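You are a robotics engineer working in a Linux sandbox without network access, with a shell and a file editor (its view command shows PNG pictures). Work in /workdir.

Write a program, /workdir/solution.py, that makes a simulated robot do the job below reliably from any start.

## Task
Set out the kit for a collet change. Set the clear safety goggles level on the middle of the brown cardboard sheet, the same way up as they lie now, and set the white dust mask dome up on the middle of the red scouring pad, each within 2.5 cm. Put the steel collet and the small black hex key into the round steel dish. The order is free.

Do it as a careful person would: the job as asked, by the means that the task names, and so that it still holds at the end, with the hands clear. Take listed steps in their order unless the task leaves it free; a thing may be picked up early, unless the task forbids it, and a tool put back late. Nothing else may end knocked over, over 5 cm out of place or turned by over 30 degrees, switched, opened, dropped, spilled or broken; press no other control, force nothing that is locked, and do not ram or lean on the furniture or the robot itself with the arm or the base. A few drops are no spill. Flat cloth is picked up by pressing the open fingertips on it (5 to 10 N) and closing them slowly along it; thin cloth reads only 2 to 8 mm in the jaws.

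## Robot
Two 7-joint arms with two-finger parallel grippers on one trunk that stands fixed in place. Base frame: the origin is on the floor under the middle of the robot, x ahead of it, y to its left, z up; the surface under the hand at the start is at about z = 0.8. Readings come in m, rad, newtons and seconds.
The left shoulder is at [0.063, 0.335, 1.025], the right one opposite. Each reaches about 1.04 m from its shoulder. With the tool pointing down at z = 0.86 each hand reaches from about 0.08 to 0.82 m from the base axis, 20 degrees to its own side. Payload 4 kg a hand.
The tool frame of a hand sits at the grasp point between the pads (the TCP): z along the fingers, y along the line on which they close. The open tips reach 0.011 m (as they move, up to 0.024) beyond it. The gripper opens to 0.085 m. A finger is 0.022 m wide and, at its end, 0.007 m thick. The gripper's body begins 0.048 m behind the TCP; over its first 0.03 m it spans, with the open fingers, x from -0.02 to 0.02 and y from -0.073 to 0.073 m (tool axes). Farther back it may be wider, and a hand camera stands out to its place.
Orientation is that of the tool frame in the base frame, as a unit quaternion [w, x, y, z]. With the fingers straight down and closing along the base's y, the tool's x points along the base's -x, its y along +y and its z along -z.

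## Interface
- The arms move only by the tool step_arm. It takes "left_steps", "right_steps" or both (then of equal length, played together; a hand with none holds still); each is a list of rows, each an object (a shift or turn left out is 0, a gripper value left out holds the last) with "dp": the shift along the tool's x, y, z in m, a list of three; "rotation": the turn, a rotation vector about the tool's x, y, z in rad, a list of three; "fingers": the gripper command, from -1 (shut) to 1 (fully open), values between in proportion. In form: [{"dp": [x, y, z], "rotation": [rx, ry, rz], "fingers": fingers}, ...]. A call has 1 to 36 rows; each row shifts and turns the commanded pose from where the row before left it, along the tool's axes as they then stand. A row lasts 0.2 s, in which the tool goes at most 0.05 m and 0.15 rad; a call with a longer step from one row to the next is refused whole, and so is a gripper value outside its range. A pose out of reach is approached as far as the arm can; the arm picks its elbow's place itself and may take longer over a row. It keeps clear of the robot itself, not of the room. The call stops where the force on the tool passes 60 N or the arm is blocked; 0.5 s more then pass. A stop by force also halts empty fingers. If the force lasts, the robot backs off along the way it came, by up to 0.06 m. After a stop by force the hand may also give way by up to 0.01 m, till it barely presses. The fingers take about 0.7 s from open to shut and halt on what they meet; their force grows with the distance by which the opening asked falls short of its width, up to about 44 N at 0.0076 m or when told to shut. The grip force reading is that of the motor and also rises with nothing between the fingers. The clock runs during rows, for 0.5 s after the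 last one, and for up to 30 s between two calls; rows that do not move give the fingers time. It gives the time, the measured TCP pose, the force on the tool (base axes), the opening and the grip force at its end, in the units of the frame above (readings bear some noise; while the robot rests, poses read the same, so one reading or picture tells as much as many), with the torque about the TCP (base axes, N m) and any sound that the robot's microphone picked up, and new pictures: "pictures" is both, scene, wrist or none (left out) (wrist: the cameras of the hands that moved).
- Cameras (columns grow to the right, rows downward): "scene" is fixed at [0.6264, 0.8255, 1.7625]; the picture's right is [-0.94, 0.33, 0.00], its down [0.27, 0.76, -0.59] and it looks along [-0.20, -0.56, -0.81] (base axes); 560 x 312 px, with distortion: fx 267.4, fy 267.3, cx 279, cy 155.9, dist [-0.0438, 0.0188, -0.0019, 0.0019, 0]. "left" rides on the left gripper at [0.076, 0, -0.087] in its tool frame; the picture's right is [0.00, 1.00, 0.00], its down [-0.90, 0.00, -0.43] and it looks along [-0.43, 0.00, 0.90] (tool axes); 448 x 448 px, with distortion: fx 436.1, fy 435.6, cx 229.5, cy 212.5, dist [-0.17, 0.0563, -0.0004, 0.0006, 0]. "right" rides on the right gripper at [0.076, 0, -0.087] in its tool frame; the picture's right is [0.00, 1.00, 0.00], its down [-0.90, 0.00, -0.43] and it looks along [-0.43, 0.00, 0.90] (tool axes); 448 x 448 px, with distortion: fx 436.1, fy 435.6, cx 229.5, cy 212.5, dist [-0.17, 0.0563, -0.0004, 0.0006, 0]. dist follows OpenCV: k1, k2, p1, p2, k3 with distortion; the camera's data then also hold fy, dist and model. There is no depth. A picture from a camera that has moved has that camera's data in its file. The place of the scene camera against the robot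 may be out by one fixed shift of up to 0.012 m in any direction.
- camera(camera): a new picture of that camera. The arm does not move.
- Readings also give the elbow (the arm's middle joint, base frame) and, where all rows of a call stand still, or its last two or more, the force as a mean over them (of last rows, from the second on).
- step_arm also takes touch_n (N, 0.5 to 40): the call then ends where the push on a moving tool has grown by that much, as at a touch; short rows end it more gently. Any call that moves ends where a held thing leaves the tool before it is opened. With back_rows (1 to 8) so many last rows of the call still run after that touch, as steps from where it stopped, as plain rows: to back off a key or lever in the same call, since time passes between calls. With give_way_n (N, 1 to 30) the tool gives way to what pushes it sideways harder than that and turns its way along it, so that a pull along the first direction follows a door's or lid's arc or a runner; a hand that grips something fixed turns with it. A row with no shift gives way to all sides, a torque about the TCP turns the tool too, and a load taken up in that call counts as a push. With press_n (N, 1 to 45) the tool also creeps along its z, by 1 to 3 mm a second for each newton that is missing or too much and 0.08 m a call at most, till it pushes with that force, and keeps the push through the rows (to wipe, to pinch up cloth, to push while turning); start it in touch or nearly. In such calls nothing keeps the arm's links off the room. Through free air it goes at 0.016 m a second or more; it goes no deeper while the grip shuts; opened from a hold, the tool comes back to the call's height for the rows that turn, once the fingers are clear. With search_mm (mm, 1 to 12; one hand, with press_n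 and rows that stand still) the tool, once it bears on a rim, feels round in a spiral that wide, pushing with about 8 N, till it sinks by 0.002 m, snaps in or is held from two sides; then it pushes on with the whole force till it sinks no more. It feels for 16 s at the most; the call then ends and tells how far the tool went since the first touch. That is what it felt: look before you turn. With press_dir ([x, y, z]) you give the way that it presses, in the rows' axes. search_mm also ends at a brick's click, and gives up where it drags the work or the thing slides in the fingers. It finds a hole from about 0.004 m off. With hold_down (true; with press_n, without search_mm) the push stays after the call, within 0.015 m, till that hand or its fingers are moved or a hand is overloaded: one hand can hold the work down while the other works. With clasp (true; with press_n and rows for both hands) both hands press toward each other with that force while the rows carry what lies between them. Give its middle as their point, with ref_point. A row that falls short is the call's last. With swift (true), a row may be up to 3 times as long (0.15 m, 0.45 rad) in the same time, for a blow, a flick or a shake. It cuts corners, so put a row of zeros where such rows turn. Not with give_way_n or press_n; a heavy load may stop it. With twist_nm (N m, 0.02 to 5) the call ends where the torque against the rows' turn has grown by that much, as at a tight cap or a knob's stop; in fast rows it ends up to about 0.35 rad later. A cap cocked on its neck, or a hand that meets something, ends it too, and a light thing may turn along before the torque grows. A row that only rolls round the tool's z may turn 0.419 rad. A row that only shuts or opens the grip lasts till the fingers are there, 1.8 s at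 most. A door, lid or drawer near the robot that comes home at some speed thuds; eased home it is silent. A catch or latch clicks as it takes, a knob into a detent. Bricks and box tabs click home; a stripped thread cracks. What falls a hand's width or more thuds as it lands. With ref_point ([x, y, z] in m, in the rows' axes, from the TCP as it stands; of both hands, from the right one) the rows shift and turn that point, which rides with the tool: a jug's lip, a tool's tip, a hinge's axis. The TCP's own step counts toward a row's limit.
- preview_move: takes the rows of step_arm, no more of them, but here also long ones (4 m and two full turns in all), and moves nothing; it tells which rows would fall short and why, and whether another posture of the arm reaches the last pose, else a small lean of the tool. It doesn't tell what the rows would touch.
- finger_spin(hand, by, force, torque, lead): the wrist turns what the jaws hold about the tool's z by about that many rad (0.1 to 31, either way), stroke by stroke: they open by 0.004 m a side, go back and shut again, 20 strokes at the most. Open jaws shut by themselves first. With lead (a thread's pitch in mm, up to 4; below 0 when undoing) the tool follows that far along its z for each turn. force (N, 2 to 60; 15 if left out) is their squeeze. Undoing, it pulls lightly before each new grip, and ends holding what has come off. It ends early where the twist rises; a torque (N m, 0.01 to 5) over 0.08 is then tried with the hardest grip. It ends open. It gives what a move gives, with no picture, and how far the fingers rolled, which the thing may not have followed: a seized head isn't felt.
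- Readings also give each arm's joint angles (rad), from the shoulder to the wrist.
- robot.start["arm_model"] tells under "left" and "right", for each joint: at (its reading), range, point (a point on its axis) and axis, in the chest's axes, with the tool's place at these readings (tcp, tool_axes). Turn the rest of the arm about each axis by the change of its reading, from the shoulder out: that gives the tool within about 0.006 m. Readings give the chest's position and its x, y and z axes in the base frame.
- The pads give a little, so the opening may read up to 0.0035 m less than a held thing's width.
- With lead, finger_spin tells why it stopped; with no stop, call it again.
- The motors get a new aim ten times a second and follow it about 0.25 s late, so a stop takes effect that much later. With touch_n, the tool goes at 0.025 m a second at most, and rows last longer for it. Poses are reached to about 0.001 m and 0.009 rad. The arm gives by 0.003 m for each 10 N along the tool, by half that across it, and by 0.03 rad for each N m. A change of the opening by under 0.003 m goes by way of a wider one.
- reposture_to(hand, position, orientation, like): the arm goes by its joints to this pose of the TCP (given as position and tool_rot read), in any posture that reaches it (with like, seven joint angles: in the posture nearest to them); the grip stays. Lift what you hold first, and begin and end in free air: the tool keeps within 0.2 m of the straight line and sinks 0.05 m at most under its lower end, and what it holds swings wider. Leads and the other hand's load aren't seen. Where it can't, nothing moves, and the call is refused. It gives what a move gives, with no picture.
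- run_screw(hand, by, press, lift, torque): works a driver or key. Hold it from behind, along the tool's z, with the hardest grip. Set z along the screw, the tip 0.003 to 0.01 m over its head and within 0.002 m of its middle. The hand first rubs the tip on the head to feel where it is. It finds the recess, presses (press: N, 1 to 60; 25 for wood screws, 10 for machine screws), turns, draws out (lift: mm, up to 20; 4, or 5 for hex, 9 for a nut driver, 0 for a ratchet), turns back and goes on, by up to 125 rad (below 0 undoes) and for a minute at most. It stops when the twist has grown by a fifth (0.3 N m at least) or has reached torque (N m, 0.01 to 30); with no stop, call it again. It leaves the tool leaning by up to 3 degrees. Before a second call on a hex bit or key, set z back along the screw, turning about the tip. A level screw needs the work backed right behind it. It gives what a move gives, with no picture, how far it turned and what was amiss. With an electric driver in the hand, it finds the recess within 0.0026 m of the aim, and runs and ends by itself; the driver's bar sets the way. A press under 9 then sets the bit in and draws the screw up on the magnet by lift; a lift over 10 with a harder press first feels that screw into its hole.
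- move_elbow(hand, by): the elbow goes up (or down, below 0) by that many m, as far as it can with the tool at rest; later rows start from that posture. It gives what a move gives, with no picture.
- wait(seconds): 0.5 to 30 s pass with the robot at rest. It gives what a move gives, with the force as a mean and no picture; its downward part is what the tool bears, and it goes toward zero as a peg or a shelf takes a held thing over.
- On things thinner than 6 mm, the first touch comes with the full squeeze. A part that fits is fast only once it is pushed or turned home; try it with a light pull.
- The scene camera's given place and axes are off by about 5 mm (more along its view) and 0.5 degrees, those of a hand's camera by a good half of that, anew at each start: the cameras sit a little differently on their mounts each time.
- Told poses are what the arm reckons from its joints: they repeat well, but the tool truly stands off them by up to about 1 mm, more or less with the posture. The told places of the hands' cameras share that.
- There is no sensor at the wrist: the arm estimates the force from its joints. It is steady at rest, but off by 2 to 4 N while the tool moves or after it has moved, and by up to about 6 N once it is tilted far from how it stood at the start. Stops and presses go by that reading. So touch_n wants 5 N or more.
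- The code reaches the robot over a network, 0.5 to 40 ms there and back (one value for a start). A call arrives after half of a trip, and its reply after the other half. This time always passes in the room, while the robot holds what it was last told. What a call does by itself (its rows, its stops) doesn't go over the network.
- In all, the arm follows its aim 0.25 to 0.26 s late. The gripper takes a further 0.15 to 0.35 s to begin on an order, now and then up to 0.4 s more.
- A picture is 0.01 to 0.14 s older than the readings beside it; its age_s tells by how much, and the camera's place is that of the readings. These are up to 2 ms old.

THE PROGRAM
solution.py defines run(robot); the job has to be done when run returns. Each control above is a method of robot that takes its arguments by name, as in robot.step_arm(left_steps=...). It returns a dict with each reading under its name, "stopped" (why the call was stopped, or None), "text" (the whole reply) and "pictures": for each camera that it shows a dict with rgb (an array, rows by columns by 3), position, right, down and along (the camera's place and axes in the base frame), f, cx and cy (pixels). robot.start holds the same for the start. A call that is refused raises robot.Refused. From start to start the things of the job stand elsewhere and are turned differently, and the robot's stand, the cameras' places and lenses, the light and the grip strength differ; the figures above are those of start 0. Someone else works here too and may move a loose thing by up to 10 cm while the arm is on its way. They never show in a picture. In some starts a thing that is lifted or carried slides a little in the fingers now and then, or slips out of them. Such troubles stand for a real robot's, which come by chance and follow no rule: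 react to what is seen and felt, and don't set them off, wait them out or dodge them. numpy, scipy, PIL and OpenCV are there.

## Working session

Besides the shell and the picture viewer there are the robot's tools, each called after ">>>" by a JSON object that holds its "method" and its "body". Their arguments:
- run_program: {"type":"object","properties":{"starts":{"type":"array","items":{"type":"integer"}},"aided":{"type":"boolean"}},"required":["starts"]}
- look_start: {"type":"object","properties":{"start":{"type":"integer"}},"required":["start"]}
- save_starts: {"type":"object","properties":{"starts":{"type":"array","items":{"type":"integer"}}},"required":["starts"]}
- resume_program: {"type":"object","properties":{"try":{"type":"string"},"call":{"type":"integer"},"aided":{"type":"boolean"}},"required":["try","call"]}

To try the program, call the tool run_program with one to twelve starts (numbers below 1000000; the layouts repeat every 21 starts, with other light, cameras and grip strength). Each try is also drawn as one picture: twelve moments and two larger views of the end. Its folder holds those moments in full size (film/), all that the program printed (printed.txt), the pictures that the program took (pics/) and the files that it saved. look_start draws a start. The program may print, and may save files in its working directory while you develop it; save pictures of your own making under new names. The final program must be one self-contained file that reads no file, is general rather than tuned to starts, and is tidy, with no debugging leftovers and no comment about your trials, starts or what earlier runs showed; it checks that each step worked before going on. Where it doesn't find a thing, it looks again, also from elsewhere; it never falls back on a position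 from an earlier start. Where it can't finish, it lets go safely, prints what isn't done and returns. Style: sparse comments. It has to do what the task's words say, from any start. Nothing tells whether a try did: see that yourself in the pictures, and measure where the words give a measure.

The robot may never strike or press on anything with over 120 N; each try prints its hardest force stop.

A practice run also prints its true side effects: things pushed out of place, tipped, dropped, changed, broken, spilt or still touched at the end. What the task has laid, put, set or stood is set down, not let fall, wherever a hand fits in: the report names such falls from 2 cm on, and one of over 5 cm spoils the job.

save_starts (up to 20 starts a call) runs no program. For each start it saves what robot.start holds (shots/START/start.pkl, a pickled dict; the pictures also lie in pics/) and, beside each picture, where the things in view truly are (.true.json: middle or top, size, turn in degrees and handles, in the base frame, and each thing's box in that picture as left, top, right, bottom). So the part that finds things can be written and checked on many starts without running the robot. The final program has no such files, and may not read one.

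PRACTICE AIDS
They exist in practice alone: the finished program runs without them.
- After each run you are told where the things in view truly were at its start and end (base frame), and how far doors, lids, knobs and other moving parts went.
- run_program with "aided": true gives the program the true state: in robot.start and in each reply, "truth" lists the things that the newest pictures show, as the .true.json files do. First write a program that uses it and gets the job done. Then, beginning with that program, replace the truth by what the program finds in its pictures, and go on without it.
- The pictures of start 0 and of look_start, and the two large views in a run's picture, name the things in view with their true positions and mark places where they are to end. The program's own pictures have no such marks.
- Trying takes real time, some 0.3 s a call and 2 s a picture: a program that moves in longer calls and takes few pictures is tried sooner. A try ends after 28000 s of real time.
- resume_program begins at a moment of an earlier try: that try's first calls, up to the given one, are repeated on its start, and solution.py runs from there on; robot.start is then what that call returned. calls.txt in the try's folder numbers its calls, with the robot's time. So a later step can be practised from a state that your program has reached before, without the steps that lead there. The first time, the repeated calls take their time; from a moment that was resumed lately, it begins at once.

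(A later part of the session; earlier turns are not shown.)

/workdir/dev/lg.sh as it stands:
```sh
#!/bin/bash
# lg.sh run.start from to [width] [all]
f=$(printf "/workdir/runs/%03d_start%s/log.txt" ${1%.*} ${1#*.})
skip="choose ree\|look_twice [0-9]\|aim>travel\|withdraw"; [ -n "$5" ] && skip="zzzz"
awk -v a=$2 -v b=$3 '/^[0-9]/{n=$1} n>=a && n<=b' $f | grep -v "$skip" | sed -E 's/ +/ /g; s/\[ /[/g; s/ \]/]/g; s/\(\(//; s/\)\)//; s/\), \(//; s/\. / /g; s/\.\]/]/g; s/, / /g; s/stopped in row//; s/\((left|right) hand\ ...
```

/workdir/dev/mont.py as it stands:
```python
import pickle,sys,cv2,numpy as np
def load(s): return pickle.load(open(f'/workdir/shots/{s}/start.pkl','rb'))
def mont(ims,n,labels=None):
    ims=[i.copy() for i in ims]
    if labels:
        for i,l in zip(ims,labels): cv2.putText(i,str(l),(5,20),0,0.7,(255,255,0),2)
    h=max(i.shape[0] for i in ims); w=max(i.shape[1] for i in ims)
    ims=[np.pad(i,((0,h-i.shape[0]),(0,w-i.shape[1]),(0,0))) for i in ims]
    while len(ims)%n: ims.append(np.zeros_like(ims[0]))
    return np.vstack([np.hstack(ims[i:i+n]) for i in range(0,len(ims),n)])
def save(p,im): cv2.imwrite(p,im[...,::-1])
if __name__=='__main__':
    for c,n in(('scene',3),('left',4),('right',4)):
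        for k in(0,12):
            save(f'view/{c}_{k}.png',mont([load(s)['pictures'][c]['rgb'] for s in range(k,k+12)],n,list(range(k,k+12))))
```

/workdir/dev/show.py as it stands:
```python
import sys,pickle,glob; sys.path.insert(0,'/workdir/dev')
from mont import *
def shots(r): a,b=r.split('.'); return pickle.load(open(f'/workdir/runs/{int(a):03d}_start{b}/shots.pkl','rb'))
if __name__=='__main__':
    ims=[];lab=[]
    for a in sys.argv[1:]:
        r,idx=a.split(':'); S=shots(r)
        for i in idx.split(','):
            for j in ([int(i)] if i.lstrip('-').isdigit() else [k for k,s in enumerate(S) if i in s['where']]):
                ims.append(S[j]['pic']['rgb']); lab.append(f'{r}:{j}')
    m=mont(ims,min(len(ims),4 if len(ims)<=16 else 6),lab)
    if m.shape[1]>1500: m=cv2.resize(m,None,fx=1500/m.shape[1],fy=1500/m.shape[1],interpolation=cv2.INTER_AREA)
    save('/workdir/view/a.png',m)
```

>>> {"method": "run_program", "body": {"starts": [2,16,18,19,20,7], "aided": true}}

```text
start 2: the program ran to its end; ended at 814 s after 631 calls; force stops 0; side effects: weigh dish was pushed out of place; picture: runs/015_start2/film.png
truly, at the start (base frame, m): safety goggles middle [0.475, 0.294, 0.837], turned -90.0 degrees; cardboard sheet middle [0.453, 0.596, 0.802], turned -96.0 degrees; dust mask middle [0.4, -0.13, 0.832], turned -94.0 degrees; scouring pad middle [0.418, 0.114, 0.805], turned -24.0 degrees; steel collet middle [0.577, -0.108, 0.821], turned 162.0 degrees; weighing dish middle [0.565, -0.371, 0.82], turned 99.0 degrees; four millimetre hex key middle [0.393, -0.276, 0.802], turned -87.0 degrees; nail brush middle [0.445, -0.356, 0.817], turned -90.0 degrees; console emergency stop middle [0.619, -0.45, 0.935],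 slid to 0.0 (shut 0.0, open 0.008); green start button middle [0.636, -0.235, 0.85], slid to -0.0 (shut 0.0, open 0.004); black stop button middle [0.636, -0.285, 0.85], slid to -0.0 (shut 0.0, open 0.004); blue count clear button middle [0.636, -0.335, 0.85], slid to -0.0 (shut 0.0, open 0.004); cell light switch middle [0.632, -0.406, 0.852], turned to 90.0 degrees (shut 0.0, open 90.0); eighty-hole perforated plate middle [0.774, 0.156, 0.876], turned -89.0 degrees; main switch middle [0.632, -0.481, 0.852], turned to 90.0 degrees (shut 0.0, open 90.0)
truly, at the end (base frame, m): safety goggles middle [0.451, 0.6, 0.842], turned -83.0 degrees; cardboard sheet middle [0.453, 0.598, 0.802], turned -96.0 degrees; dust mask middle [0.423, 0.091, 0.84], turned -94.0 degrees; scouring pad middle [0.42, 0.103, 0.804], turned -24.0 degrees; steel collet middle [0.56, -0.098, 0.815], turned 120.0 degrees; weighing dish middle [0.576, -0.232, 0.82], turned 107.0 degrees; four millimetre hex key middle [0.557, -0.244, 0.826], turned -150.0 degrees; nail brush middle [0.445, -0.356, 0.817], turned -90.0 degrees; console emergency stop middle [0.619, -0.45, 0.935], slid to 0.0 (shut 0.0, open 0.008); blue count clear button middle [0.636, -0.335, 0.85], slid to -0.0 (shut 0.0, open 0.004); black stop button middle [0.636, -0.285, 0.85], slid to -0.0 (shut 0.0, open 0.004); cell light switch middle [0.632, -0.406, 0.852], turned to 90.0 degrees (shut 0.0, open 90.0); green start button middle [0.636, -0.235, 0.85], slid to -0.0 (shut 0.0, open 0.004); main switch middle [0.632, -0.481, 0.852], turned to 90.0 degrees (shut 0.0, open 90.0)
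truly, parts that move: console emergency stop slides from 0 (shut) to 8 (open) mm: 0 at the start, 0 to 0 on the way, 0 at the end; green start button slides from 0 (shut) to 4 (open) mm: -0 at the start, -0 to -0 on the way, -0 at the end; black stop button slides from 0 (shut) to 4 (open) mm: -0 at the start, -0 to -0 on the way, -0 at the end; blue count clear button slides from 0 (shut) to 4 (open) mm: -0 at the start, -0 to -0 on the way, -0 at the end; cell light switch turns from 0 (shut) to 90 (open) degrees: 90 at the start, 90 to 90 on the way, 90 at the end; main switch turns from 0 (shut) to 90 (open) degrees: 90 at the start, 90 to 90 on the way, 90 at the end; jaws drawer slides from 0 (shut) to 420 (open) mm: 0 at the start, 0 to 0 on the way, 0 at the end; collets drawer slides from 0 (shut) to 420 (open) mm: 0 at the start, 0 to 0 on the way, 0 at the end
[52] the left hand INJECTED drop of goggles
[103] the right hand INJECTED drop of mask
[155] the key moved
[188] the right hand INJECTED drop of key
[216] the right hand INJECTED drop of key
[269] the dish moved
[348] the right hand INJECTED drop of collet
[369] there is no room to set down the collet
[396] there is no room to set down the collet
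[422] there is no room to set down the collet
[448] there is no room to set down the collet
[474] there is no room to set down the collet
[500] there is no room to set down the collet
[536] there is no room to set down the collet
[562] there is no room to set down the collet
[588] there is no room to set down the collet
[631] Not done: the collet isn't seen in the dish.
cpu 206 pics 145

start 16: the program ran to its end; ended at 472 s after 391 calls; force stops 0; side effects: none; picture: runs/015_start16/film.png
truly, at the start (base frame, m): safety goggles middle [0.525, 0.146, 0.837], turned -90.0 degrees; cardboard sheet middle [0.54, 0.416, 0.802], turned -90.0 degrees; dust mask middle [0.563, -0.196, 0.832], turned -7.0 degrees; scouring pad middle [0.525, -0.034, 0.805], turned -90.0 degrees; steel collet middle [0.637, -0.44, 0.821], turned -161.0 degrees; weighing dish middle [0.515, -0.368, 0.82], turned 129.0 degrees; four millimetre hex key middle [0.417, -0.288, 0.802], turned 83.0 degrees; nail brush middle [0.495, -0.504, 0.817], turned -90.0 degrees; console emergency stop middle [0.669, -0.55, 0.935], slid to 0.0 (shut 0.0, open 0.008); green start button middle [0.686, -0.335, 0.85], slid to -0.0 (shut 0.0, open 0.004); black stop button middle [0.686, -0.385, 0.85], slid to -0.0 (shut 0.0, open 0.004); blue count clear button middle [0.686, -0.435, 0.85], slid to -0.0 (shut 0.0, open 0.004); cell light switch middle [0.681, -0.506, 0.852], turned to 90.0 degrees (shut 0.0, open 90.0); main switch middle [0.681, -0.581, 0.852], turned to 90.0 degrees (shut 0.0, open 90.0); eighty-hole perforated plate middle [0.824, 0.056, 0.876], turned -89.0 degrees
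truly, at the end (base frame, m): safety goggles middle [0.54, 0.418, 0.842], turned -85.0 degrees; cardboard sheet middle [0.54, 0.416, 0.802], turned -90.0 degrees; dust mask middle [0.53, -0.05, 0.84], turned 26.0 degrees; scouring pad middle [0.528, -0.047, 0.804], turned -88.0 degrees; steel collet middle [0.519, -0.369, 0.819], turned 102.0 degrees; weighing dish middle [0.513, -0.367, 0.82], turned 130.0 degrees; four millimetre hex key middle [0.508, -0.356, 0.827], turned 94.0 degrees; nail brush middle [0.495, -0.504, 0.817], turned -90.0 degrees; green start button middle [0.686, -0.335, 0.85], slid to -0.0 (shut 0.0, open 0.004); console emergency stop middle [0.669, -0.55, 0.935], slid to 0.0 (shut 0.0, open 0.008); black stop button middle [0.686, -0.385, 0.85], slid to -0.0 (shut 0.0, open 0.004); blue count clear button middle [0.686, -0.435, 0.85], slid to -0.0 (shut 0.0, open 0.004); cell light switch middle [0.681, -0.506, 0.852], turned to 90.0 degrees (shut 0.0, open 90.0)
truly, parts that move: console emergency stop slides from 0 (shut) to 8 (open) mm: 0 at the start, 0 to 0 on the way, 0 at the end; green start button slides from 0 (shut) to 4 (open) mm: -0 at the start, -0 to -0 on the way, -0 at the end; black stop button slides from 0 (shut) to 4 (open) mm: -0 at the start, -0 to -0 on the way, -0 at the end; blue count clear button slides from 0 (shut) to 4 (open) mm: -0 at the start, -0 to -0 on the way, -0 at the end; cell light switch turns from 0 (shut) to 90 (open) degrees: 90 at the start, 90 to 90 on the way, 90 at the end; main switch turns from 0 (shut) to 90 (open) degrees: 90 at the start, 90 to 90 on the way, 90 at the end; jaws drawer slides from 0 (shut) to 420 (open) mm: 0 at the start, 0 to 0 on the way, 0 at the end; collets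 drawer slides from 0 (shut) to 420 (open) mm: 0 at the start, 0 to 0 on the way, 0 at the end
[52] the left hand INJECTED drop of goggles
[103] the right hand INJECTED drop of mask
[124] the fingers don't hold the mask
[192] the right hand INJECTED drop of key
[221] the right hand INJECTED drop of key
[291] the right hand INJECTED drop of collet
[318] the right hand INJECTED drop of collet
cpu 78 pics 91

start 18: the program ran to its end; ended at 733 s after 653 calls; force stops 0; side effects: none; picture: runs/015_start18/film.png
truly, at the start (base frame, m): safety goggles middle [0.525, 0.233, 0.837], turned -90.0 degrees; cardboard sheet middle [0.497, 0.593, 0.802], turned -92.0 degrees; dust mask middle [0.439, -0.107, 0.832], turned -90.0 degrees; scouring pad middle [0.485, 0.052, 0.805], turned -96.0 degrees; steel collet middle [0.586, -0.056, 0.821], turned -141.0 degrees; weighing dish middle [0.626, -0.395, 0.82], turned -117.0 degrees; four millimetre hex key middle [0.412, -0.337, 0.802], turned 78.0 degrees; nail brush middle [0.495, -0.417, 0.817], turned -90.0 degrees; green start button middle [0.686, -0.285, 0.85], slid to -0.0 (shut 0.0, open 0.004); black stop button middle [0.686, -0.335, 0.85], slid to -0.0 (shut 0.0, open 0.004); console emergency stop middle [0.669, -0.5, 0.935], slid to 0.0 (shut 0.0, open 0.008); blue count clear button middle [0.686, -0.385, 0.85], slid to -0.0 (shut 0.0, open 0.004); main switch middle [0.681, -0.531, 0.852], turned to 90.0 degrees (shut 0.0, open 90.0); eighty-hole perforated plate middle [0.824, 0.106, 0.876], turned -89.0 degrees
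truly, at the end (base frame, m): safety goggles middle [0.499, 0.588, 0.842], turned -94.0 degrees; cardboard sheet middle [0.497, 0.593, 0.802], turned -92.0 degrees; dust mask middle [0.483, 0.044, 0.84], turned -87.0 degrees; scouring pad middle [0.48, 0.044, 0.804], turned -95.0 degrees; steel collet middle [0.628, -0.403, 0.825], turned -179.0 degrees; weighing dish middle [0.626, -0.395, 0.82], turned -117.0 degrees; four millimetre hex key middle [0.632, -0.383, 0.828], turned 61.0 degrees; nail brush middle [0.495, -0.417, 0.817], turned -90.0 degrees; console emergency stop middle [0.669, -0.5, 0.935], slid to 0.0 (shut 0.0, open 0.008); black stop button middle [0.686, -0.335, 0.85], slid to -0.0 (shut 0.0, open 0.004); green start button middle [0.686, -0.285, 0.85], slid to -0.0 (shut 0.0, open 0.004); blue count clear button middle [0.686, -0.385, 0.85], slid to -0.0 (shut 0.0, open 0.004); cell light switch middle [0.681, -0.456, 0.852], turned to 90.0 degrees (shut 0.0, open 90.0)
truly, parts that move: green start button slides from 0 (shut) to 4 (open) mm: -0 at the start, -0 to -0 on the way, -0 at the end; black stop button slides from 0 (shut) to 4 (open) mm: -0 at the start, -0 to -0 on the way, -0 at the end; console emergency stop slides from 0 (shut) to 8 (open) mm: 0 at the start, 0 to 0 on the way, 0 at the end; blue count clear button slides from 0 (shut) to 4 (open) mm: -0 at the start, -0 to -0 on the way, -0 at the end; main switch turns from 0 (shut) to 90 (open) degrees: 90 at the start, 90 to 90 on the way, 90 at the end; cell light switch turns from 0 (shut) to 90 (open) degrees: 90 at the start, 90 to 90 on the way, 90 at the end; jaws drawer slides from 0 (shut) to 420 (open) mm: 0 at the start, 0 to 0 on the way, 0 at the end; collets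 drawer slides from 0 (shut) to 420 (open) mm: 0 at the start, 0 to 0 on the way, 0 at the end
[52] the left hand INJECTED drop of goggles
[106] the right hand INJECTED drop of mask
[195] can't find the key
[240] can't find the key
[285] can't find the key
[332] can't find the key
[393] the right hand INJECTED drop of key
[416] there is no room to set down the key
[477] the collet moved
[493] the collet moved
[509] the collet moved
[525] the collet moved
[551] the right hand INJECTED drop of collet
[578] the right hand INJECTED drop of collet
cpu 140 pics 206

start 19: the program ran to its end; ended at 533 s after 469 calls; force stops 0; side effects: none; picture: runs/015_start19/film.png
truly, at the start (base frame, m): safety goggles middle [0.475, 0.29, 0.837], turned -90.0 degrees; cardboard sheet middle [0.455, 0.533, 0.802], turned -17.0 degrees; dust mask middle [0.475, -0.05, 0.832], turned -90.0 degrees; scouring pad middle [0.475, 0.11, 0.805], turned -90.0 degrees; steel collet middle [0.6, -0.085, 0.821], turned -97.0 degrees; weighing dish middle [0.542, -0.285, 0.82], turned 83.0 degrees; four millimetre hex key middle [0.381, -0.18, 0.802], turned 104.0 degrees; nail brush middle [0.445, -0.36, 0.817], turned -90.0 degrees; green start button middle [0.636, -0.235, 0.85], slid to -0.0 (shut 0.0, open 0.004); black stop button middle [0.636, -0.285, 0.85], slid to -0.0 (shut 0.0, open 0.004); blue count clear button middle [0.636, -0.335, 0.85], slid to -0.0 (shut 0.0, open 0.004); console emergency stop middle [0.619, -0.45, 0.935], slid to 0.0 (shut 0.0, open 0.008); cell light switch middle [0.632, -0.406, 0.852], turned to 90.0 degrees (shut 0.0, open 90.0); eighty-hole perforated plate middle [0.774, 0.156, 0.876], turned -89.0 degrees
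truly, at the end (base frame, m): safety goggles middle [0.453, 0.532, 0.842], turned -83.0 degrees; cardboard sheet middle [0.455, 0.534, 0.802], turned -17.0 degrees; dust mask middle [0.477, 0.091, 0.84], turned -91.0 degrees; scouring pad middle [0.475, 0.1, 0.804], turned -90.0 degrees; steel collet middle [0.527, -0.335, 0.821], turned 90.0 degrees; weighing dish middle [0.532, -0.313, 0.82], turned 82.0 degrees; four millimetre hex key middle [0.531, -0.3, 0.828], turned 67.0 degrees; nail brush middle [0.445, -0.36, 0.817], turned -90.0 degrees; console emergency stop middle [0.619, -0.45, 0.935], slid to 0.0 (shut 0.0, open 0.008); blue count clear button middle [0.636, -0.335, 0.85], slid to -0.0 (shut 0.0, open 0.004); black stop button middle [0.636, -0.285, 0.85], slid to -0.0 (shut 0.0, open 0.004); cell light switch middle [0.632, -0.406, 0.852], turned to 90.0 degrees (shut 0.0, open 90.0); green start button middle [0.636, -0.235, 0.85], slid to -0.0 (shut 0.0, open 0.004); main switch middle [0.631, -0.481, 0.852], turned to 90.0 degrees (shut 0.0, open 90.0)
truly, parts that move: green start button slides from 0 (shut) to 4 (open) mm: -0 at the start, -0 to -0 on the way, -0 at the end; black stop button slides from 0 (shut) to 4 (open) mm: -0 at the start, -0 to -0 on the way, -0 at the end; blue count clear button slides from 0 (shut) to 4 (open) mm: -0 at the start, -0 to -0 on the way, -0 at the end; console emergency stop slides from 0 (shut) to 8 (open) mm: 0 at the start, 0 to 0 on the way, 0 at the end; cell light switch turns from 0 (shut) to 90 (open) degrees: 90 at the start, 90 to 90 on the way, 90 at the end; main switch turns from 0 (shut) to 90 (open) degrees: 90 at the start, 90 to 90 on the way, 90 at the end; jaws drawer slides from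 0 (shut) to 420 (open) mm: 0 at the start, 0 to 0 on the way, 0 at the end; collets drawer slides from 0 (shut) to 420 (open) mm: 0 at the start, 0 to 0 on the way, 0 at the end
[52] the left hand INJECTED drop of goggles
[103] the right hand INJECTED drop of mask
[167] the right hand INJECTED drop of key
[204] the right hand INJECTED drop of collet
[236] the right hand INJECTED drop of collet
[253] the collet moved
[269] the collet moved
[288] the fingers don't hold the collet
[308] the fingers don't hold the collet
[328] the fingers don't hold the collet
[358] the fingers don't hold the collet
cpu 94 pics 124

start 20: the program ran to its end; ended at 578 s after 509 calls; force stops 0; side effects: none; picture: runs/015_start20/film.png
truly, at the start (base frame, m): safety goggles middle [0.546, 0.202, 0.837], turned 2.0 degrees; cardboard sheet middle [0.527, 0.447, 0.802], turned 99.0 degrees; dust mask middle [0.566, -0.154, 0.832], turned -146.0 degrees; scouring pad middle [0.525, 0.032, 0.805], turned -90.0 degrees; steel collet middle [0.569, -0.459, 0.821], turned -94.0 degrees; weighing dish middle [0.623, -0.339, 0.82], turned -99.0 degrees; four millimetre hex key middle [0.47, -0.291, 0.802], turned 147.0 degrees; nail brush middle [0.495, -0.438, 0.817], turned -90.0 degrees; green start button middle [0.686, -0.285, 0.85], slid to -0.0 (shut 0.0, open 0.004); console emergency stop middle [0.669, -0.5, 0.935], slid to 0.0 (shut 0.0, open 0.008); black stop button middle [0.686, -0.335, 0.85], slid to -0.0 (shut 0.0, open 0.004); eighty-hole perforated plate middle [0.824, 0.106, 0.876], turned -89.0 degrees; blue count clear button middle [0.686, -0.385, 0.85], slid to -0.0 (shut 0.0, open 0.004)
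truly, at the end (base frame, m): safety goggles middle [0.528, 0.446, 0.842], turned 80.0 degrees; cardboard sheet middle [0.527, 0.447, 0.802], turned 99.0 degrees; dust mask middle [0.522, 0.021, 0.84], turned -150.0 degrees; scouring pad middle [0.526, 0.021, 0.804], turned -90.0 degrees; steel collet middle [0.602, -0.331, 0.825], turned -164.0 degrees; weighing dish middle [0.62, -0.339, 0.82], turned -99.0 degrees; four millimetre hex key middle [0.62, -0.328, 0.827], turned 78.0 degrees; nail brush middle [0.495, -0.438, 0.817], turned -90.0 degrees; console emergency stop middle [0.669, -0.5, 0.935], slid to 0.0 (shut 0.0, open 0.008); black stop button middle [0.686, -0.335, 0.85], slid to -0.0 (shut 0.0, open 0.004); green start button middle [0.686, -0.285, 0.85], slid to -0.0 (shut 0.0, open 0.004); blue count clear button middle [0.686, -0.385, 0.85], slid to -0.0 (shut 0.0, open 0.004); cell light switch middle [0.681, -0.456, 0.852], turned to 90.0 degrees (shut 0.0, open 90.0)
truly, parts that move: green start button slides from 0 (shut) to 4 (open) mm: -0 at the start, -0 to -0 on the way, -0 at the end; console emergency stop slides from 0 (shut) to 8 (open) mm: 0 at the start, 0 to 0 on the way, 0 at the end; black stop button slides from 0 (shut) to 4 (open) mm: -0 at the start, -0 to -0 on the way, -0 at the end; blue count clear button slides from 0 (shut) to 4 (open) mm: -0 at the start, -0 to -0 on the way, -0 at the end; cell light switch turns from 0 (shut) to 90 (open) degrees: 90 at the start, 90 to 90 on the way, 90 at the end; main switch turns from 0 (shut) to 90 (open) degrees: 90 at the start, 90 to 90 on the way, 90 at the end; jaws drawer slides from 0 (shut) to 420 (open) mm: 0 at the start, 0 to 0 on the way, 0 at the end; collets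 drawer slides from 0 (shut) to 420 (open) mm: 0 at the start, 0 to 0 on the way, 0 at the end
[46] the left hand stopped in row 5 (left hand): the held thing left the tool; the commanded pose is now the measured one
[69] the left hand INJECTED drop of goggles
[120] the right hand INJECTED drop of mask
[180] the right hand INJECTED drop of key
[213] the right hand INJECTED drop of key
[244] the right hand stopped in row 13 (right hand): the held thing left the tool; the commanded pose is now the measured one
[270] the right hand stopped in row 11 (right hand): the held thing left the tool; the commanded pose is now the measured one
[335] the right hand INJECTED drop of collet
[362] the right hand INJECTED drop of collet
[380] there is no room to grasp the collet
[390] there is no room to grasp the collet
[400] there is no room to grasp the collet
[410] there is no room to grasp the collet
[431] the right hand stopped in row 10 (right hand): the held thing left the tool; the commanded pose is now the measured one
cpu 91 pics 129

start 7: the program ran to its end; ended at 547 s after 464 calls; force stops 0; side effects: weigh dish was pushed out of place; picture: runs/015_start7/film.png
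truly, at the start (base frame, m): safety goggles middle [0.424, 0.132, 0.837], turned -153.0 degrees; cardboard sheet middle [0.49, 0.382, 0.802], turned -90.0 degrees; dust mask middle [0.475, -0.228, 0.832], turned -90.0 degrees; scouring pad middle [0.475, -0.068, 0.805], turned -90.0 degrees; steel collet middle [0.574, -0.37, 0.821], turned -64.0 degrees; weighing dish middle [0.558, -0.505, 0.82], turned -58.0 degrees; four millimetre hex key middle [0.379, -0.417, 0.802], turned -141.0 degrees; nail brush middle [0.445, -0.538, 0.817], turned -90.0 degrees; console emergency stop middle [0.619, -0.5, 0.935], slid to 0.0 (shut 0.0, open 0.008); eighty-hole perforated plate middle [0.774, 0.106, 0.876], turned -89.0 degrees; cell light switch middle [0.631, -0.456, 0.852], turned to 90.0 degrees (shut 0.0, open 90.0); blue count clear button middle [0.636, -0.385, 0.85], slid to -0.0 (shut 0.0, open 0.004); black stop button middle [0.636, -0.335, 0.85], slid to -0.0 (shut 0.0, open 0.004); main switch middle [0.631, -0.531, 0.852], turned to 90.0 degrees (shut 0.0, open 90.0); green start button middle [0.636, -0.285, 0.85], slid to -0.0 (shut 0.0, open 0.004); thin carbide rod middle [0.936, 0.041, 0.907], turned -154.0 degrees
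truly, at the end (base frame, m): safety goggles middle [0.492, 0.381, 0.842], turned -150.0 degrees; cardboard sheet middle [0.49, 0.382, 0.802], turned -90.0 degrees; dust mask middle [0.478, -0.077, 0.84], turned -90.0 degrees; scouring pad middle [0.474, -0.074, 0.804], turned -90.0 degrees; steel collet middle [0.442, -0.434, 0.825], turned -128.0 degrees; weighing dish middle [0.447, -0.441, 0.82], turned -30.0 degrees; four millimetre hex key middle [0.443, -0.451, 0.827], turned -127.0 degrees; console emergency stop middle [0.619, -0.5, 0.935], slid to 0.0 (shut 0.0, open 0.008); black stop button middle [0.636, -0.335, 0.85], slid to -0.0 (shut 0.0, open 0.004); green start button middle [0.636, -0.285, 0.85], slid to -0.0 (shut 0.0, open 0.004); blue count clear button middle [0.636, -0.385, 0.85], slid to -0.0 (shut 0.0, open 0.004); nail brush middle [0.445, -0.538, 0.817], turned -90.0 degrees; cell light switch middle [0.631, -0.456, 0.852], turned to 90.0 degrees (shut 0.0, open 90.0); main switch middle [0.631, -0.531, 0.852], turned to 90.0 degrees (shut 0.0, open 90.0)
truly, parts that move: console emergency stop slides from 0 (shut) to 8 (open) mm: 0 at the start, 0 to 0 on the way, 0 at the end; cell light switch turns from 0 (shut) to 90 (open) degrees: 90 at the start, 90 to 90 on the way, 90 at the end; blue count clear button slides from 0 (shut) to 4 (open) mm: -0 at the start, -0 to -0 on the way, -0 at the end; black stop button slides from 0 (shut) to 4 (open) mm: -0 at the start, -0 to -0 on the way, -0 at the end; main switch turns from 0 (shut) to 90 (open) degrees: 90 at the start, 90 to 90 on the way, 90 at the end; green start button slides from 0 (shut) to 4 (open) mm: -0 at the start, -0 to -0 on the way, -0 at the end; jaws drawer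 slides from 0 (shut) to 420 (open) mm: 0 at the start, 0 to 0 on the way, 0 at the end; collets drawer slides from 0 (shut) to 420 (open) mm: 0 at the start, 0 to 0 on the way, 0 at the end
[52] the left hand INJECTED drop of goggles
[103] the right hand INJECTED drop of mask
[163] the right hand INJECTED drop of key
[186] there is no room to set down the key
[246] the dish moved
[278] the fingers don't hold the key
[299] the fingers don't hold the key
[364] the right hand INJECTED drop of collet
[391] the right hand INJECTED drop of collet
cpu 83 pics 113
```

```bash
cd /workdir/dev && ./lg.sh 15.2 210 269 165 | grep -v "find_dish\|choose ree\|find_slab"; echo ======; ./lg.sh 15.7 158 246 165 | grep -v "find_dish\|choose ree\|survey\|find_slab"
```

```text
210 pic#49  find_held_key key .00 [-.051 .001 -.017][-. . -0] ERR [1.8 -.9 .2] .0 (([-.051 .001 -.017]) ([-. . -0]))
 choose om to set down the key cost .37 [.534 -.42 .865] [-130 20 24]
 choose way to carry the load cost .01 [.531 -.424 .898] [-130 10 24]
213 t246 r place>hover>travel 21 [.5047 -.4487 .8958] [-130 10 24] w .004 33.2 F [-1.1 -.1 1.4] 
 TRUE four millimetre hex key [.445 -.375 .854] -> [.532 -.409 .867] yaw -130.0 tilt 26 [.851 .883]
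214 t247 r place>hover>travel>grip 1 [.5042 -.4497 .8968] [-130 10 24] w .0202 .0 F [-.9 -.6 1.1] 
 TRUE four millimetre hex key [.532 -.409 .867] -> [.545 -.407 .829] yaw -124.0 tilt 90 [.804 .854]
215 t248 r place>hover>travel 1 [.5035 -.4497 .9172] [-130 10 24] w .0202 .0 F [.0 -.8 .6] 
216 t249 r place>hover>travel>grip 1 [.5039 -.4496 .9166] [-130 10 24] w .0 30.5 F [-.7 -1.5 1.9] 
!! the right hand INJECTED drop of key
227 pic#52 229 pic#53  find_key key .99 [.547 -.405 .841][236. 15. 93] ERR [1.7 .1 .8] .1 
 choose room to grasp the key cost .36 [.523 -.442 .869] [-124 -12 0]
231 t273 r pick>grip 1 [.506 -.4267 1.005] [75 0 -0] w .0155 .1 F [.9 .1 .6] 
232 t279 r pick>travel 24 [.519 -.4479 .8997] [-124 -12 0] w .0155 .1 F [-.4 .3 -.6] 
233 pic#54  follow_key key .99 [.545 -.403 .841][236. 15. 93] ERR [-.6 1.6 .8] .1 
234 t280 r pick 1 [.5168 -.4453 .9008] [-124 -12 0] w .0155 .1 F [.7 -.2 -1.3] 
235 t282 r pick>feel 9 [.5205 -.4396 .8684] [-124 -12 -0] w .0155 .0 F [-.1 .0 -.3] 
236 t283 r pick>grip 1 [.5205 -.4396 .8684] [-124 -12 -0] w .004 34.2 F [-.1 -.1 .0] 
 TRUE four millimetre hex key [.545 -.407 .829] -> [.543 -.405 .829] yaw -124.0 tilt 92 [.804 .854]
237 t284 r pick 3 [.5204 -.4396 .8868] [-124 -12 -0] w .004 33.7 F [-.3 -1.1 -1.5] 
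 TRUE four millimetre hex key [.543 -.405 .829] -> [.543 -.405 .848] yaw -124.0 tilt 92 [.823 .872]
238 pic#55  find_held_key key .00 [-.037 0  -.035][-. 27. 93] ERR [1.3 -.4 .2] .1 (([-.037 0  -.035]) ([-. 27. 93]))
 choose om to set down the key cost .39 [.533 -.425 .864] [-120 -17 -0]
 choose way to carry the load cost .00 [.532 -.426 .905] [-120 -22 -0]
241 t286 r place>hover>travel 4 [.5324 -.4264 .9048] [-120 -22 -0] w .004 33.8 F [-.7 .3 -1.3] 
 TRUE four millimetre hex key [.542 -.405 .847] -> [.555 -.386 .873] yaw -120.0 tilt 91 [.857 .89]
 find_held_key key .00 [-.037 0  -.035][-. 27. 93] ERR [2 .4 .9] -.2 (([-.037 0  -.035]) ([-. 27. 93]))
243 t289 r place>feel 11 [.5327 -.4249 .8636] [-120 -17 -0] w .004 34.2 F [.1 .7 -.9] 
 TRUE four millimetre hex key [.555 -.386 .873] -> [.554 -.386 .828] yaw -120.0 tilt 91 [.808 .849]
254 pic#59 256 pic#60  find_key key .99 [.555 -.386 .839][239. 14. 84] ERR [-.1 .3 1.7] -2.0 
 find_key key .99 [.555 -.386 .84][239. 15. 84] ERR [-.2 .2 2] -2.4 
 choose room to grasp the key cost .43 [.551 -.393 .857] [-121 -12 0]
258 t308 r pick>grip 1 [.5683 -.3581 .9776] [-30 -0 0] w .0166 .2 F [-.4 -1.1 -.1] 
259 t311 r pick>travel 15 [.5471 -.3987 .8891] [-122 -12 -0] w .0166 .1 F [.7 .9 .3] 
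260 pic#61  follow_key key .91 [.553 -.384 .84][239. 15. 84] ERR [-2.4 1.5 2] -2.4 
261 t312 r pick 1 [.5445 -.3976 .8886] [-121 -12 0] w .0166 .0 F [.9 .8 -.4] 
262 t314 r pick>feel 8 [.5482 -.3906 .8569] [-121 -12 0] w .0166 .2 F [.2 -.6 .5] 
263 t315 r pick>grip 1 [.5483 -.3907 .858] [-121 -12 0] w .004 34.0 F [-.2 -.3 -.2] 
 TRUE four millimetre hex key [.553 -.387 .826] -> [.551 -.385 .826] yaw -122.0 tilt 90 [.804 .848]
264 t316 r pick 3 [.5488 -.3913 .8758] [-121 -12 0] w .004 33.7 F [.2 .4 -2.6] 
 TRUE four millimetre hex key [.551 -.385 .826] -> [.551 -.386 .844] yaw -122.0 tilt 90 [.822 .866]
265 pic#62  find_held_key key .59 [-.004 0  -.02][. 27. 90] ERR [1.2 -.8 1.7] .6 (([-.004 0  -.02]) ([. 27. 84]))
 choose om to set down the key cost .15 [.544 -.386 .858] [-150 -17 0]
 choose way to carry the load cost .01 [.543 -.386 .903] [-150 -22 0]
268 t324 r place>hover>travel 29 [.5424 -.3856 .9023] [-150 -22 -0] w .004 33.9 F [-.1 .1 -1.2] 
 TRUE weighing dish [.565 -.371 .82] -> [.58 -.264 .82] yaw 106.0 tilt 0 [.8 .841]
 TRUE four millimetre hex key [.551 -.385 .844] -> [.552 -.38 .872] yaw -150.0 tilt 89 [.857 .887]
!! the dish moved
 choose om to set down the key cost .01 [.536 -.247 .844] [-121 -27 0]
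 choose way to carry the load cost .07 [.536 -.247 .86] [-121 -27 0]
======
160 t205 r place>hover>travel 16 [.5058 -.432 .87] [-145 -1 24] w .004 17.4 F [-1.7 .6 -.3] 
 TRUE four millimetre hex key [.377 -.416 .82] -> [.511 -.427 .841] yaw -150.0 tilt 26 [.825 .857]
161 t206 r place>hover>travel>grip 1 [.5056 -.4321 .8698] [-145 -1 24] w .0199 .0 F [-2.1 .1 -.6] 
 TRUE four millimetre hex key [.511 -.427 .841] -> [.513 -.444 .802] yaw -111.0 tilt 0 [.8 .804]
162 t207 r place>hover>travel 1 [.5056 -.432 .8898] [-145 -1 24] w .0199 .0 F [-1.6 1.8 -.3] 
163 t208 r place>hover>travel>grip 1 [.5055 -.4321 .8898] [-145 -1 24] w .0 17.7 F [-1.7 1.7 .1] 
!! the right hand INJECTED drop of key
174 pic#38 176 pic#39  find_key key .93 [.522 -.45  .802][250. . 0] ERR [-1.4 -1.1 0] .6 
 choose room to grasp the key cost .44 [.533 -.42 .824] [-110 0 0]
178 t226 r pick>grip 1 [.5294 -.4097 .9588] [-30 -0 -0] w .016 .2 F [-1.1 .8 -.3] 
179 t229 r pick>travel 13 [.5334 -.4197 .8561] [-111 -0 -0] w .016 .1 F [-.3 .6 .7] 
180 pic#40  follow_key key .91 [.522 -.45  .802][250. . 0] ERR [-1.7 -1 0] .6 
181 t230 r pick 1 [.5335 -.4197 .8565] [-111 -0 0] w .016 .0 F [-.3 .5 .6] 
182 t232 r pick>feel 11 [.5333 -.4203 .8249] [-110 0 -0] w .016 .0 F [-.8 .5 .9]  11 TOUCH
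183 t233 r pick 1 [.5335 -.4204 .8249] [-110 0 -0] w .016 .1 F [-.3 .4 .6] 
184 t234 r pick>grip 1 [.5335 -.4204 .8251] [-110 0 -0] w .004 17.5 F [.0 .3 .6] 
185 t236 r pick 3 [.5332 -.4202 .8432] [-110 -0 0] w .004 17.7 F [-1.3 .3 .2] 
 TRUE four millimetre hex key [.512 -.444 .802] -> [.512 -.444 .821] yaw -110.0 tilt 0 [.818 .823]
186 pic#41  find_held_key key .73 [.029 -0  -.024][-. -5. -6] ERR [.2 1.9 -.9] -.3 (([.032 -.001 -.023]) ([-. -. 0]))
!! there is no room to set down the key
 choose om to set down the key cost .00 [.48 -.366 .824] [-110 5 -0]
 choose way to carry the load cost .00 [.48 -.366 .84] [-110 5 -0]
189 t238 r recover>hover>travel 6 [.48 -.3659 .8394] [-110 5 0] w .004 17.6 F [-1.9 .7 .7] 
 TRUE four millimetre hex key [.511 -.444 .82] -> [.457 -.392 .817] yaw -110.0 tilt 2 [.813 .821]
190 t240 r recover>hover>travel>grip 1 [.48 -.366 .8394] [-110 5 0] w .0199 .1 F [-1.7 .1 1.0] 
 TRUE four millimetre hex key [.457 -.392 .817] -> [.456 -.391 .802] yaw -111.0 tilt 0 [.8 .804]
191 t240 r recover>hover>travel 1 [.4801 -.3658 .8596] [-110 5 0] w .0199 .1 F [-.9 1.3 .1] 
192 t242 r recover>hover>travel>grip 1 [.4802 -.3658 .8598] [-110 5 0] w .0 16.7 F [-1.1 1.3 -.5] 
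203 pic#44 205 pic#45  find_key key .92 [.466 -.397 .802][250. . 0] ERR [-.5 -1 0] .8 
 choose room to grasp the key cost .20 [.463 -.406 .824] [-110 -12 0]
207 t257 r pick>grip 1 [.4999 -.392 .941] [-90 -0 0] w .0163 .0 F [-.9 -.5 .1] 
208 t259 r pick>travel 7 [.4606 -.4124 .8558] [-110 -12 0] w .0163 .0 F [-.7 -.3 .3] 
209 pic#46  follow_key key .94 [.465 -.397 .802][250. . 0] ERR [-1.2 -.7 0] .8 
210 t260 r pick 1 [.4599 -.412 .8549] [-110 -12 -0] w .0163 .0 F [-1.7 -.8 .8] 
211 t263 r pick>feel 11 [.4607 -.4077 .8264] [-110 -12 0] w .0163 .1 F [-1.5 -1.4 .8]  10 TOUCH
212 t263 r pick 1 [.4607 -.4077 .8264] [-110 -12 0] w .0163 .3 F [-1.7 -1.1 .6] 
213 t264 r pick>grip 1 [.4607 -.4077 .8264] [-110 -12 0] w .004 17.2 F [-1.6 -.2 .1] 
214 t266 r pick 3 [.4606 -.4082 .8449] [-110 -12 0] w .004 17.3 F [-1.3 -.3 .7] 
 TRUE four millimetre hex key [.454 -.391 .802] -> [.454 -.391 .821] yaw -110.0 tilt 0 [.819 .823]
215 pic#47  find_held_key key .96 [-.006 -.002 -.026][-. 11. -0] ERR [-2.1 -.5 -.4] -.2 (([-.007 .001 -.026]) ([-. 12. -0]))
 choose om to set down the key cost .35 [.542 -.516 .859] [-145 9 23]
 choose way to carry the load cost .01 [.539 -.518 .899] [-145 -1 24]
218 t270 r place>hover>travel 11 [.539 -.5186 .899] [-145 -1 24] w .004 17.3 F [-2.3 .3 .2] 
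 TRUE four millimetre hex key [.454 -.391 .82] -> [.546 -.513 .87] yaw -150.0 tilt 26 [.853 .886]
 find_held_key key .95 [-.006 -.003 -.026][-. 11. -1] ERR [-2.2 1 -.8] .1 (([-.007 .001 -.026]) ([-. 12. -0]))
220 t273 r place>feel 11 [.5419 -.5158 .859] [-145 9 23] w .004 17.2 F [-.7 .9 1.0] 
 TRUE four millimetre hex key [.546 -.513 .87] -> [.544 -.513 .829] yaw -150.0 tilt 30 [.804 .853]
 TRUE four millimetre hex key [.544 -.513 .829] -> [.545 -.51 .827] yaw -149.0 tilt 25 [.804 .851]
231 pic#51 233 pic#52  find_key key .94 [.54  -.518 .843][211. 27. 3] ERR [-10.1 2.6 14.9] -.5 
 find_key key .94 [.541 -.518 .842][211. 26. 3] ERR [-9.8 2.4 14.5] -.2 
 choose room to grasp the key cost .40 [.53 -.524 .86] [-149 -26 0]
235 t291 r pick>grip 1 [.5307 -.4766 .9649] [-30 16 0] w .0163 .1 F [-1.3 -.2 1.1] 
236 t296 r pick>travel 23 [.5178 -.5319 .8894] [-150 -26 -0] w .0163 .1 F [-1.8 -.7 -.1] 
237 pic#53  follow_key key .90 [.543 -.522 .842][211. 26. 3] ERR [-7.3 -1.9 14.5] -.2 
238 t297 r pick 1 [.5213 -.5352 .8882] [-149 -26 -0] w .0163 .0 F [-2.5 -.3 .6] 
239 t299 r pick>feel 8 [.5328 -.5276 .8595] [-149 -26 -0] w .0163 .1 F [-2.9 -1.1 1.4] 
240 t301 r pick>grip 1 [.5328 -.5276 .8595] [-149 -26 -0] w .004 17.1 F [-2.4 -.5 1.4] 
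 TRUE four millimetre hex key [.545 -.51 .827] -> [.544 -.507 .827] yaw -150.0 tilt 25 [.804 .85]
241 t302 r pick 3 [.5328 -.5282 .8786] [-149 -26 -0] w .004 17.4 F [-.8 -.3 -1.3] 
 TRUE four millimetre hex key [.544 -.507 .827] -> [.544 -.508 .846] yaw -150.0 tilt 25 [.823 .869]
242 pic#54  find_held_key key .77 [-.005 -.002 -.022][-2. 49. 3] ERR [-5 -.8 13.8] -.2 (([-.003 .001 -.02]) ([-1. 52. 3]))
 choose om to set down the key cost .35 [.549 -.536 .85] [-118 -26 13]
 choose way to carry the load cost .02 [.547 -.538 .887] [-116 -37 16]
245 t310 r place>hover>travel 31 [.5465 -.5383 .8857] [-116 -37 17] w .004 17.2 F [-2.1 -.4 .2] 
 TRUE weighing dish [.558 -.505 .82] -> [.464 -.427 .82] yaw -26.0 tilt 0 [.8 .841]
 TRUE four millimetre hex key [.543 -.507 .846] -> [.557 -.513 .859] yaw -127.0 tilt 14 [.849 .868]
!! the dish moved
```

```bash
cd /workdir/dev && ./lg.sh 15.2 346 372 165 | grep -v "choose ree\|find_slab"; grep "find_key" ../runs/015_start2/log.txt | tail -3 | cut -c1-150; echo ======; ./lg.sh 15.18 140 195 135 | grep -v "find_dish\|choose ree\|survey\|find_slab" | head -24; ./lg.sh 15.18 465 477 135
```

```text
346 t406 r place>hover>travel>grip 1 [.5713 -.1627 .901] [-30 0 -0] w .0493 .0 F [-.9 -1.1 -.2] 
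 TRUE steel collet [.569 -.163 .873] -> [.59 -.144 .815] yaw 135.0 tilt 82 [.793 .837]
347 t406 r place>hover>travel 1 [.5707 -.163 .9212] [-30 0 -0] w .0493 .2 F [.2 -.4 -1.0] 
348 t408 r place>hover>travel>grip 1 [.5707 -.163 .9212] [-30 0 -0] w .0 30.6 F [-.1 .1 -.8] 
!! the right hand INJECTED drop of collet
354 pic#84 356 pic#85  find_dish dish .87 [.576 -.231 .8][. . 0] ERR [-.4 1] 
359 pic#86 361 pic#87  find_collet collet .52 [.589 -.153 .821][. . 0] ERR [-1.5 -9.3] 
 find_lying_collet collet .79 [.591 -.144 .815][41. -82. 0] ERR [.8 -.1] 
 choose om to grasp the collet cost .77 [.595 -.14 .83] [41 0 0]
363 t424 r pick>grip 1 [.5889 -.1378 .9419] [-30 0 0] w .0472 .1 F [-.9 -1.2 -.3] 
364 t427 r pick>travel 11 [.5944 -.1408 .8624] [41 -0 0] w .0472 .1 F [-1.0 -.5 .8] 
365 pic#88  find_lying_collet collet .61 [.593 -.142 .815][46. -82. -0] ERR [2.6 2.3] 
366 t428 r pick 1 [.5978 -.1373 .8627] [40 -0 -0] w .0472 .0 F [-.8 -1.2 -.2] 
367 t430 r pick>feel 9 [.5973 -.1383 .8299] [41 -0 -0] w .0472 .0 F [-1.2 .0 -.3] 
368 t432 r pick>grip 1 [.5973 -.1384 .8301] [41 -0 -0] w .0317 37.4 F [-1.0 .2 .1] 
369 t433 r pick 3 [.5974 -.1383 .8495] [41 0 -0] w .0317 37.8 F [.4 .2 -2.3] 
 TRUE steel collet [.59 -.145 .815] -> [.59 -.144 .834] yaw 135.0 tilt 82 [.812 .857]
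!! there is no room to set down the collet
 choose to set down the collet cost .01 [.568 -.096 .832] [11 -0 -0]
 choose way to carry the load cost .00 [.568 -.096 .849] [11 -0 -0]
372 t437 r recover>hover>travel 6 [.5676 -.0955 .8489] [11 -0 0] w .0317 38.2 F [.9 .1 -2.4] 
 TRUE steel collet [.59 -.144 .834] -> [.558 -.098 .834] yaw 105.0 tilt 83 [.811 .856]
    find_key key 1.00 (([ 0.56 , -0.244,  0.835]), ([210.,   9.,  90.])) ERR [ 2.4 -0.8 -3.2] 0.0 
    find_key key 1.00 (([ 0.56 , -0.245,  0.834]), ([210.,   9.,  90.])) ERR [ 2.5 -1.1 -3.5] 0.1 
    find_key key 1.00 (([ 0.56 , -0.244,  0.835]), ([210.,   9.,  90.])) ERR [ 2.5 -1.  -3.3] 0.0 
======
148 pic#33 150 pic#34  find_key key .64 [.393 -.328 .826][70. -22. 90] ERR [-20.5 3.8 13.2] -7.7 
153 pic#35 155 pic#36  find_key key .47 [.389 -.307 .841][50. -51. 90] ERR [-29.8 22.8 32.3] -28.4 
178 pic#47 180 pic#48  find_key key .78 [.401 -.355 .848][68. 61. 3] ERR [-.3 -22.7 45.2] -10.4 
 find_key key .00 None 
 find_key key .00 None 
 find_key key .58 [.667 .133 .802][88. . 0] ERR [266.5 468.9 0] 10.3 
 find_key key .70 [.401 -.33  .802][79. . 0] ERR [.8 3.9 0] .9 
 find_key key .56 [.671 .031 .802][277. . 90] ERR [259 368.5 -11.8] -160.5 
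183 pic#49 185 pic#50  find_key key .65 [.4  -.331 .802][77. . 0] ERR [-.6 2 0] -.8 
 find_key key .69 [.513 -.578 .802][358. . 0] ERR [99.3 -252.8 0] -80.4 
 find_key key .00 None 
 find_key key .00 None 
 find_key key .58 [.667 .133 .802][88. . 0] ERR [266.5 468.9 0] 10.3 
 find_key key .62 [.409 -.294 .832][79. 45. 90] ERR [-1.9 50.6 20.4] .8 
 find_key key .56 [.671 .031 .802][277. . 90] ERR [259 368.5 -11.8] -160.5 
188 pic#51 190 pic#52  find_key key .67 [.461 -.582 .802][358. . 90] ERR [48 -244.7 -11.8] -80.3 
 find_key key .51 [.624 -.576 .802][357. . 0] ERR [210.3 -250.7 0] -80.8 
 find_key key .00 None 
 find_key key .00 None 
 find_key key .58 [.667 .133 .802][88. . 0] ERR [266.5 468.9 0] 10.3 
 find_key key .62 [.409 -.294 .832][79. 45. 90] ERR [-1.9 50.6 20.4] .8 
 find_key key .56 [.671 .031 .802][277. . 90] ERR [259 368.5 -11.8] -160.5 
193 pic#53 195 pic#54  find_key key .70 [.401 -.331 .802][78. . 0] ERR [.5 2.4 0] -.1 
!! can't find the key
466 pic#154 468 pic#155  find_dish dish .87 [.624 -.395 .8][. . 0] ERR [-1.6 -.5] 
471 pic#156 473 pic#157  find_collet collet .85 [.583 -.058 .821][. . 0] ERR [-2.7 -1.9] 
 choose om to grasp the collet cost .18 [.583 -.063 .848] [-270 20 0]
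475 t539 r pick>grip 1 [.5514 -.066 .99] [90 0 -0] w .0483 .0 F [-2.1 -.8 -.3] 
476 t540 r pick>travel 6 [.5835 -.0739 .8778] [90 20 -0] w .0483 .0 F [-1.0 .6 2.6] 
477 pic#158  find_collet collet .33 [.572 -.068 .821][. . 0] ERR [-14.3 -11.9] 
!! the collet moved
```

```bash
cd /workdir/dev && python3 show.py 15.18:33,34,49,50,157,158 15.2:88 15.19:confirm | head; ./lg.sh 15.19 230 360 150 | grep -v "find_dish\|choose ree\|survey\|find_slab\|pick>grip 1.*w .04\|pick>travel\|pick 1" | head -50
```

```text
230 t270 r pick 3 [.6051 -.2156 .8467] [-42 22 -0] w .032 29.9 F [1.0 1.4 -1.7] 
 TRUE steel collet [.609 -.217 .815] -> [.608 -.217 .834] yaw -165.0 tilt 83 [.811 .857]
 choose to set down the collet cost .44 [.545 -.298 .843] [-12 22 -0]
 choose way to carry the load cost .01 [.545 -.298 .888] [-12 22 -0]
233 t273 r place>hover>travel 4 [.5745 -.2568 .8709] [-27 22 0] w .032 29.4 F [.7 2.0 -1.5] 
 TRUE steel collet [.608 -.217 .833] -> [.578 -.257 .858] yaw -149.0 tilt 83 [.835 .881]
234 t274 r place>hover>travel>grip 1 [.5747 -.2571 .8704] [-27 22 0] w .0485 .0 F [.3 1.7 .3] 
 TRUE steel collet [.578 -.257 .858] -> [.568 -.235 .815] yaw 64.0 tilt 82 [.79 .841]
 TRUE weighing dish [.54 -.294 .82] -> [.536 -.297 .82] yaw 79.0 tilt 0 [.8 .841]
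 TRUE four millimetre hex key [.542 -.284 .827] -> [.537 -.287 .827] yaw 71.0 tilt 24 [.804 .85]
235 t274 r place>hover>travel 1 [.5756 -.2577 .8902] [-27 22 0] w .0485 .1 F [.7 2.0 .3] 
236 t276 r place>hover>travel>grip 1 [.5755 -.2575 .89] [-27 22 0] w .0 24.1 F [-.1 2.0 .1] 
!! the right hand INJECTED drop of collet
247 pic#55 249 pic#56  find_collet collet .47 [.569 -.233 .821][. . 0] ERR [.9 2] 
 find_lying_collet collet .75 [.568 -.238 .815][-36. -82. 0] ERR [.2 -2.6] 
 choose om to grasp the collet cost 1.20 [.573 -.234 .83] [34 0 0]
251 t290 r pick>grip 1 [.5919 -.2184 1.0303] [-60 -0 0] w .0584 .2 F [-.3 1.7 -.7] 
253 pic#57  find_lying_collet collet .47 [.553 -.246 .815][158. -82. 0] ERR [-15.2 -11.1] 
!! the collet moved
263 pic#60 265 pic#61  find_collet collet .49 [.635 -.261 .821][. . 0] ERR [66.6 -26.4] 
 find_lying_collet collet .70 [.569 -.237 .815][-38. -82. 0] ERR [.9 -1.6] 
 choose om to grasp the collet cost 1.19 [.574 -.233 .83] [32 0 0]
267 t307 r pick>grip 1 [.5729 -.2057 .9844] [-30 -0 0] w .0584 .1 F [.4 .1 -.4] 
269 pic#62  find_lying_collet collet .47 [.553 -.247 .815][158. -82. 0] ERR [-15.2 -11.6] 
!! the collet moved
279 pic#65 281 pic#66  find_collet collet .55 [.505 -.282 .821][. . 0] ERR [-63.4 -47.4] 
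 find_lying_collet collet .58 [.569 -.236 .815][-39. -82. 0] ERR [1.3 -.7] 
 choose om to grasp the collet cost 1.19 [.574 -.233 .83] [31 0 0]
283 t322 r pick>grip 1 [.5563 -.2063 .9354] [0 8 0] w .0584 .1 F [.8 1.3 .0] 
285 pic#67  find_lying_collet collet .53 [.569 -.234 .815][-38. -82. 0] ERR [1.3 .6] 
287 t328 r pick>feel 9 [.5744 -.232 .8287] [30 0 0] w .0584 .1 F [.0 .9 1.4] 
!! the fingers don't hold the collet
 TRUE steel collet [.568 -.235 .815] -> [.573 -.228 .815] yaw 61.0 tilt 82 [.791 .839]
299 pic#70 301 pic#71  find_collet collet .48 [.523 -.211 .821][. . 0] ERR [-49.5 18.9] 
 find_lying_collet collet .72 [.573 -.231 .815][-35. -82. 0] ERR [.8 -1] 
 choose om to grasp the collet cost .92 [.573 -.231 .83] [35 0 0]
303 t346 r pick>grip 1 [.582 -.2046 .9828] [-45 -0 0] w .0584 .0 F [.6 .3 .0] 
305 pic#72  find_lying_collet collet .49 [.573 -.228 .815][-31. -82. -0] ERR [1.3 2.2] 
307 t352 r pick>feel 9 [.5728 -.2277 .8291] [36 0 -0] w .0584 .1 F [-.4 .2 .6] 
!! the fingers don't hold the collet
 TRUE steel collet [.572 -.229 .815] -> [.569 -.232 .815] yaw 62.0 tilt 82 [.789 .841]
319 pic#75 321 pic#76  find_collet collet .54 [.572 -.146 .821][. . 0] ERR [3.3 86] 
 find_lying_collet collet .71 [.57  -.233 .815][-37. -82. -0] ERR [1.5 -.8] 
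 choose om to grasp the collet cost .95 [.57 -.233 .83] [33 0 0]
323 t370 r pick>grip 1 [.5689 -.1953 .9349] [-15 8 -0] w .0584 .0 F [-.2 .2 1.1] 
325 pic#77  find_lying_collet collet .48 [.574 -.226 .815][-36. -82. 0] ERR [4.8 5.9] 
327 t376 r pick>feel 9 [.5742 -.2268 .8295] [33 0 -0] w .0584 .1 F [1.2 .3 .9] 
!! the fingers don't hold the collet
339 pic#80 341 pic#81  find_collet collet .53 [.573 -.145 .821][. . 0] ERR [3.5 85.1] 
 find_lying_collet collet .72 [.569 -.23  .815][-38. -82. 0] ERR [.5 -.5] 
```

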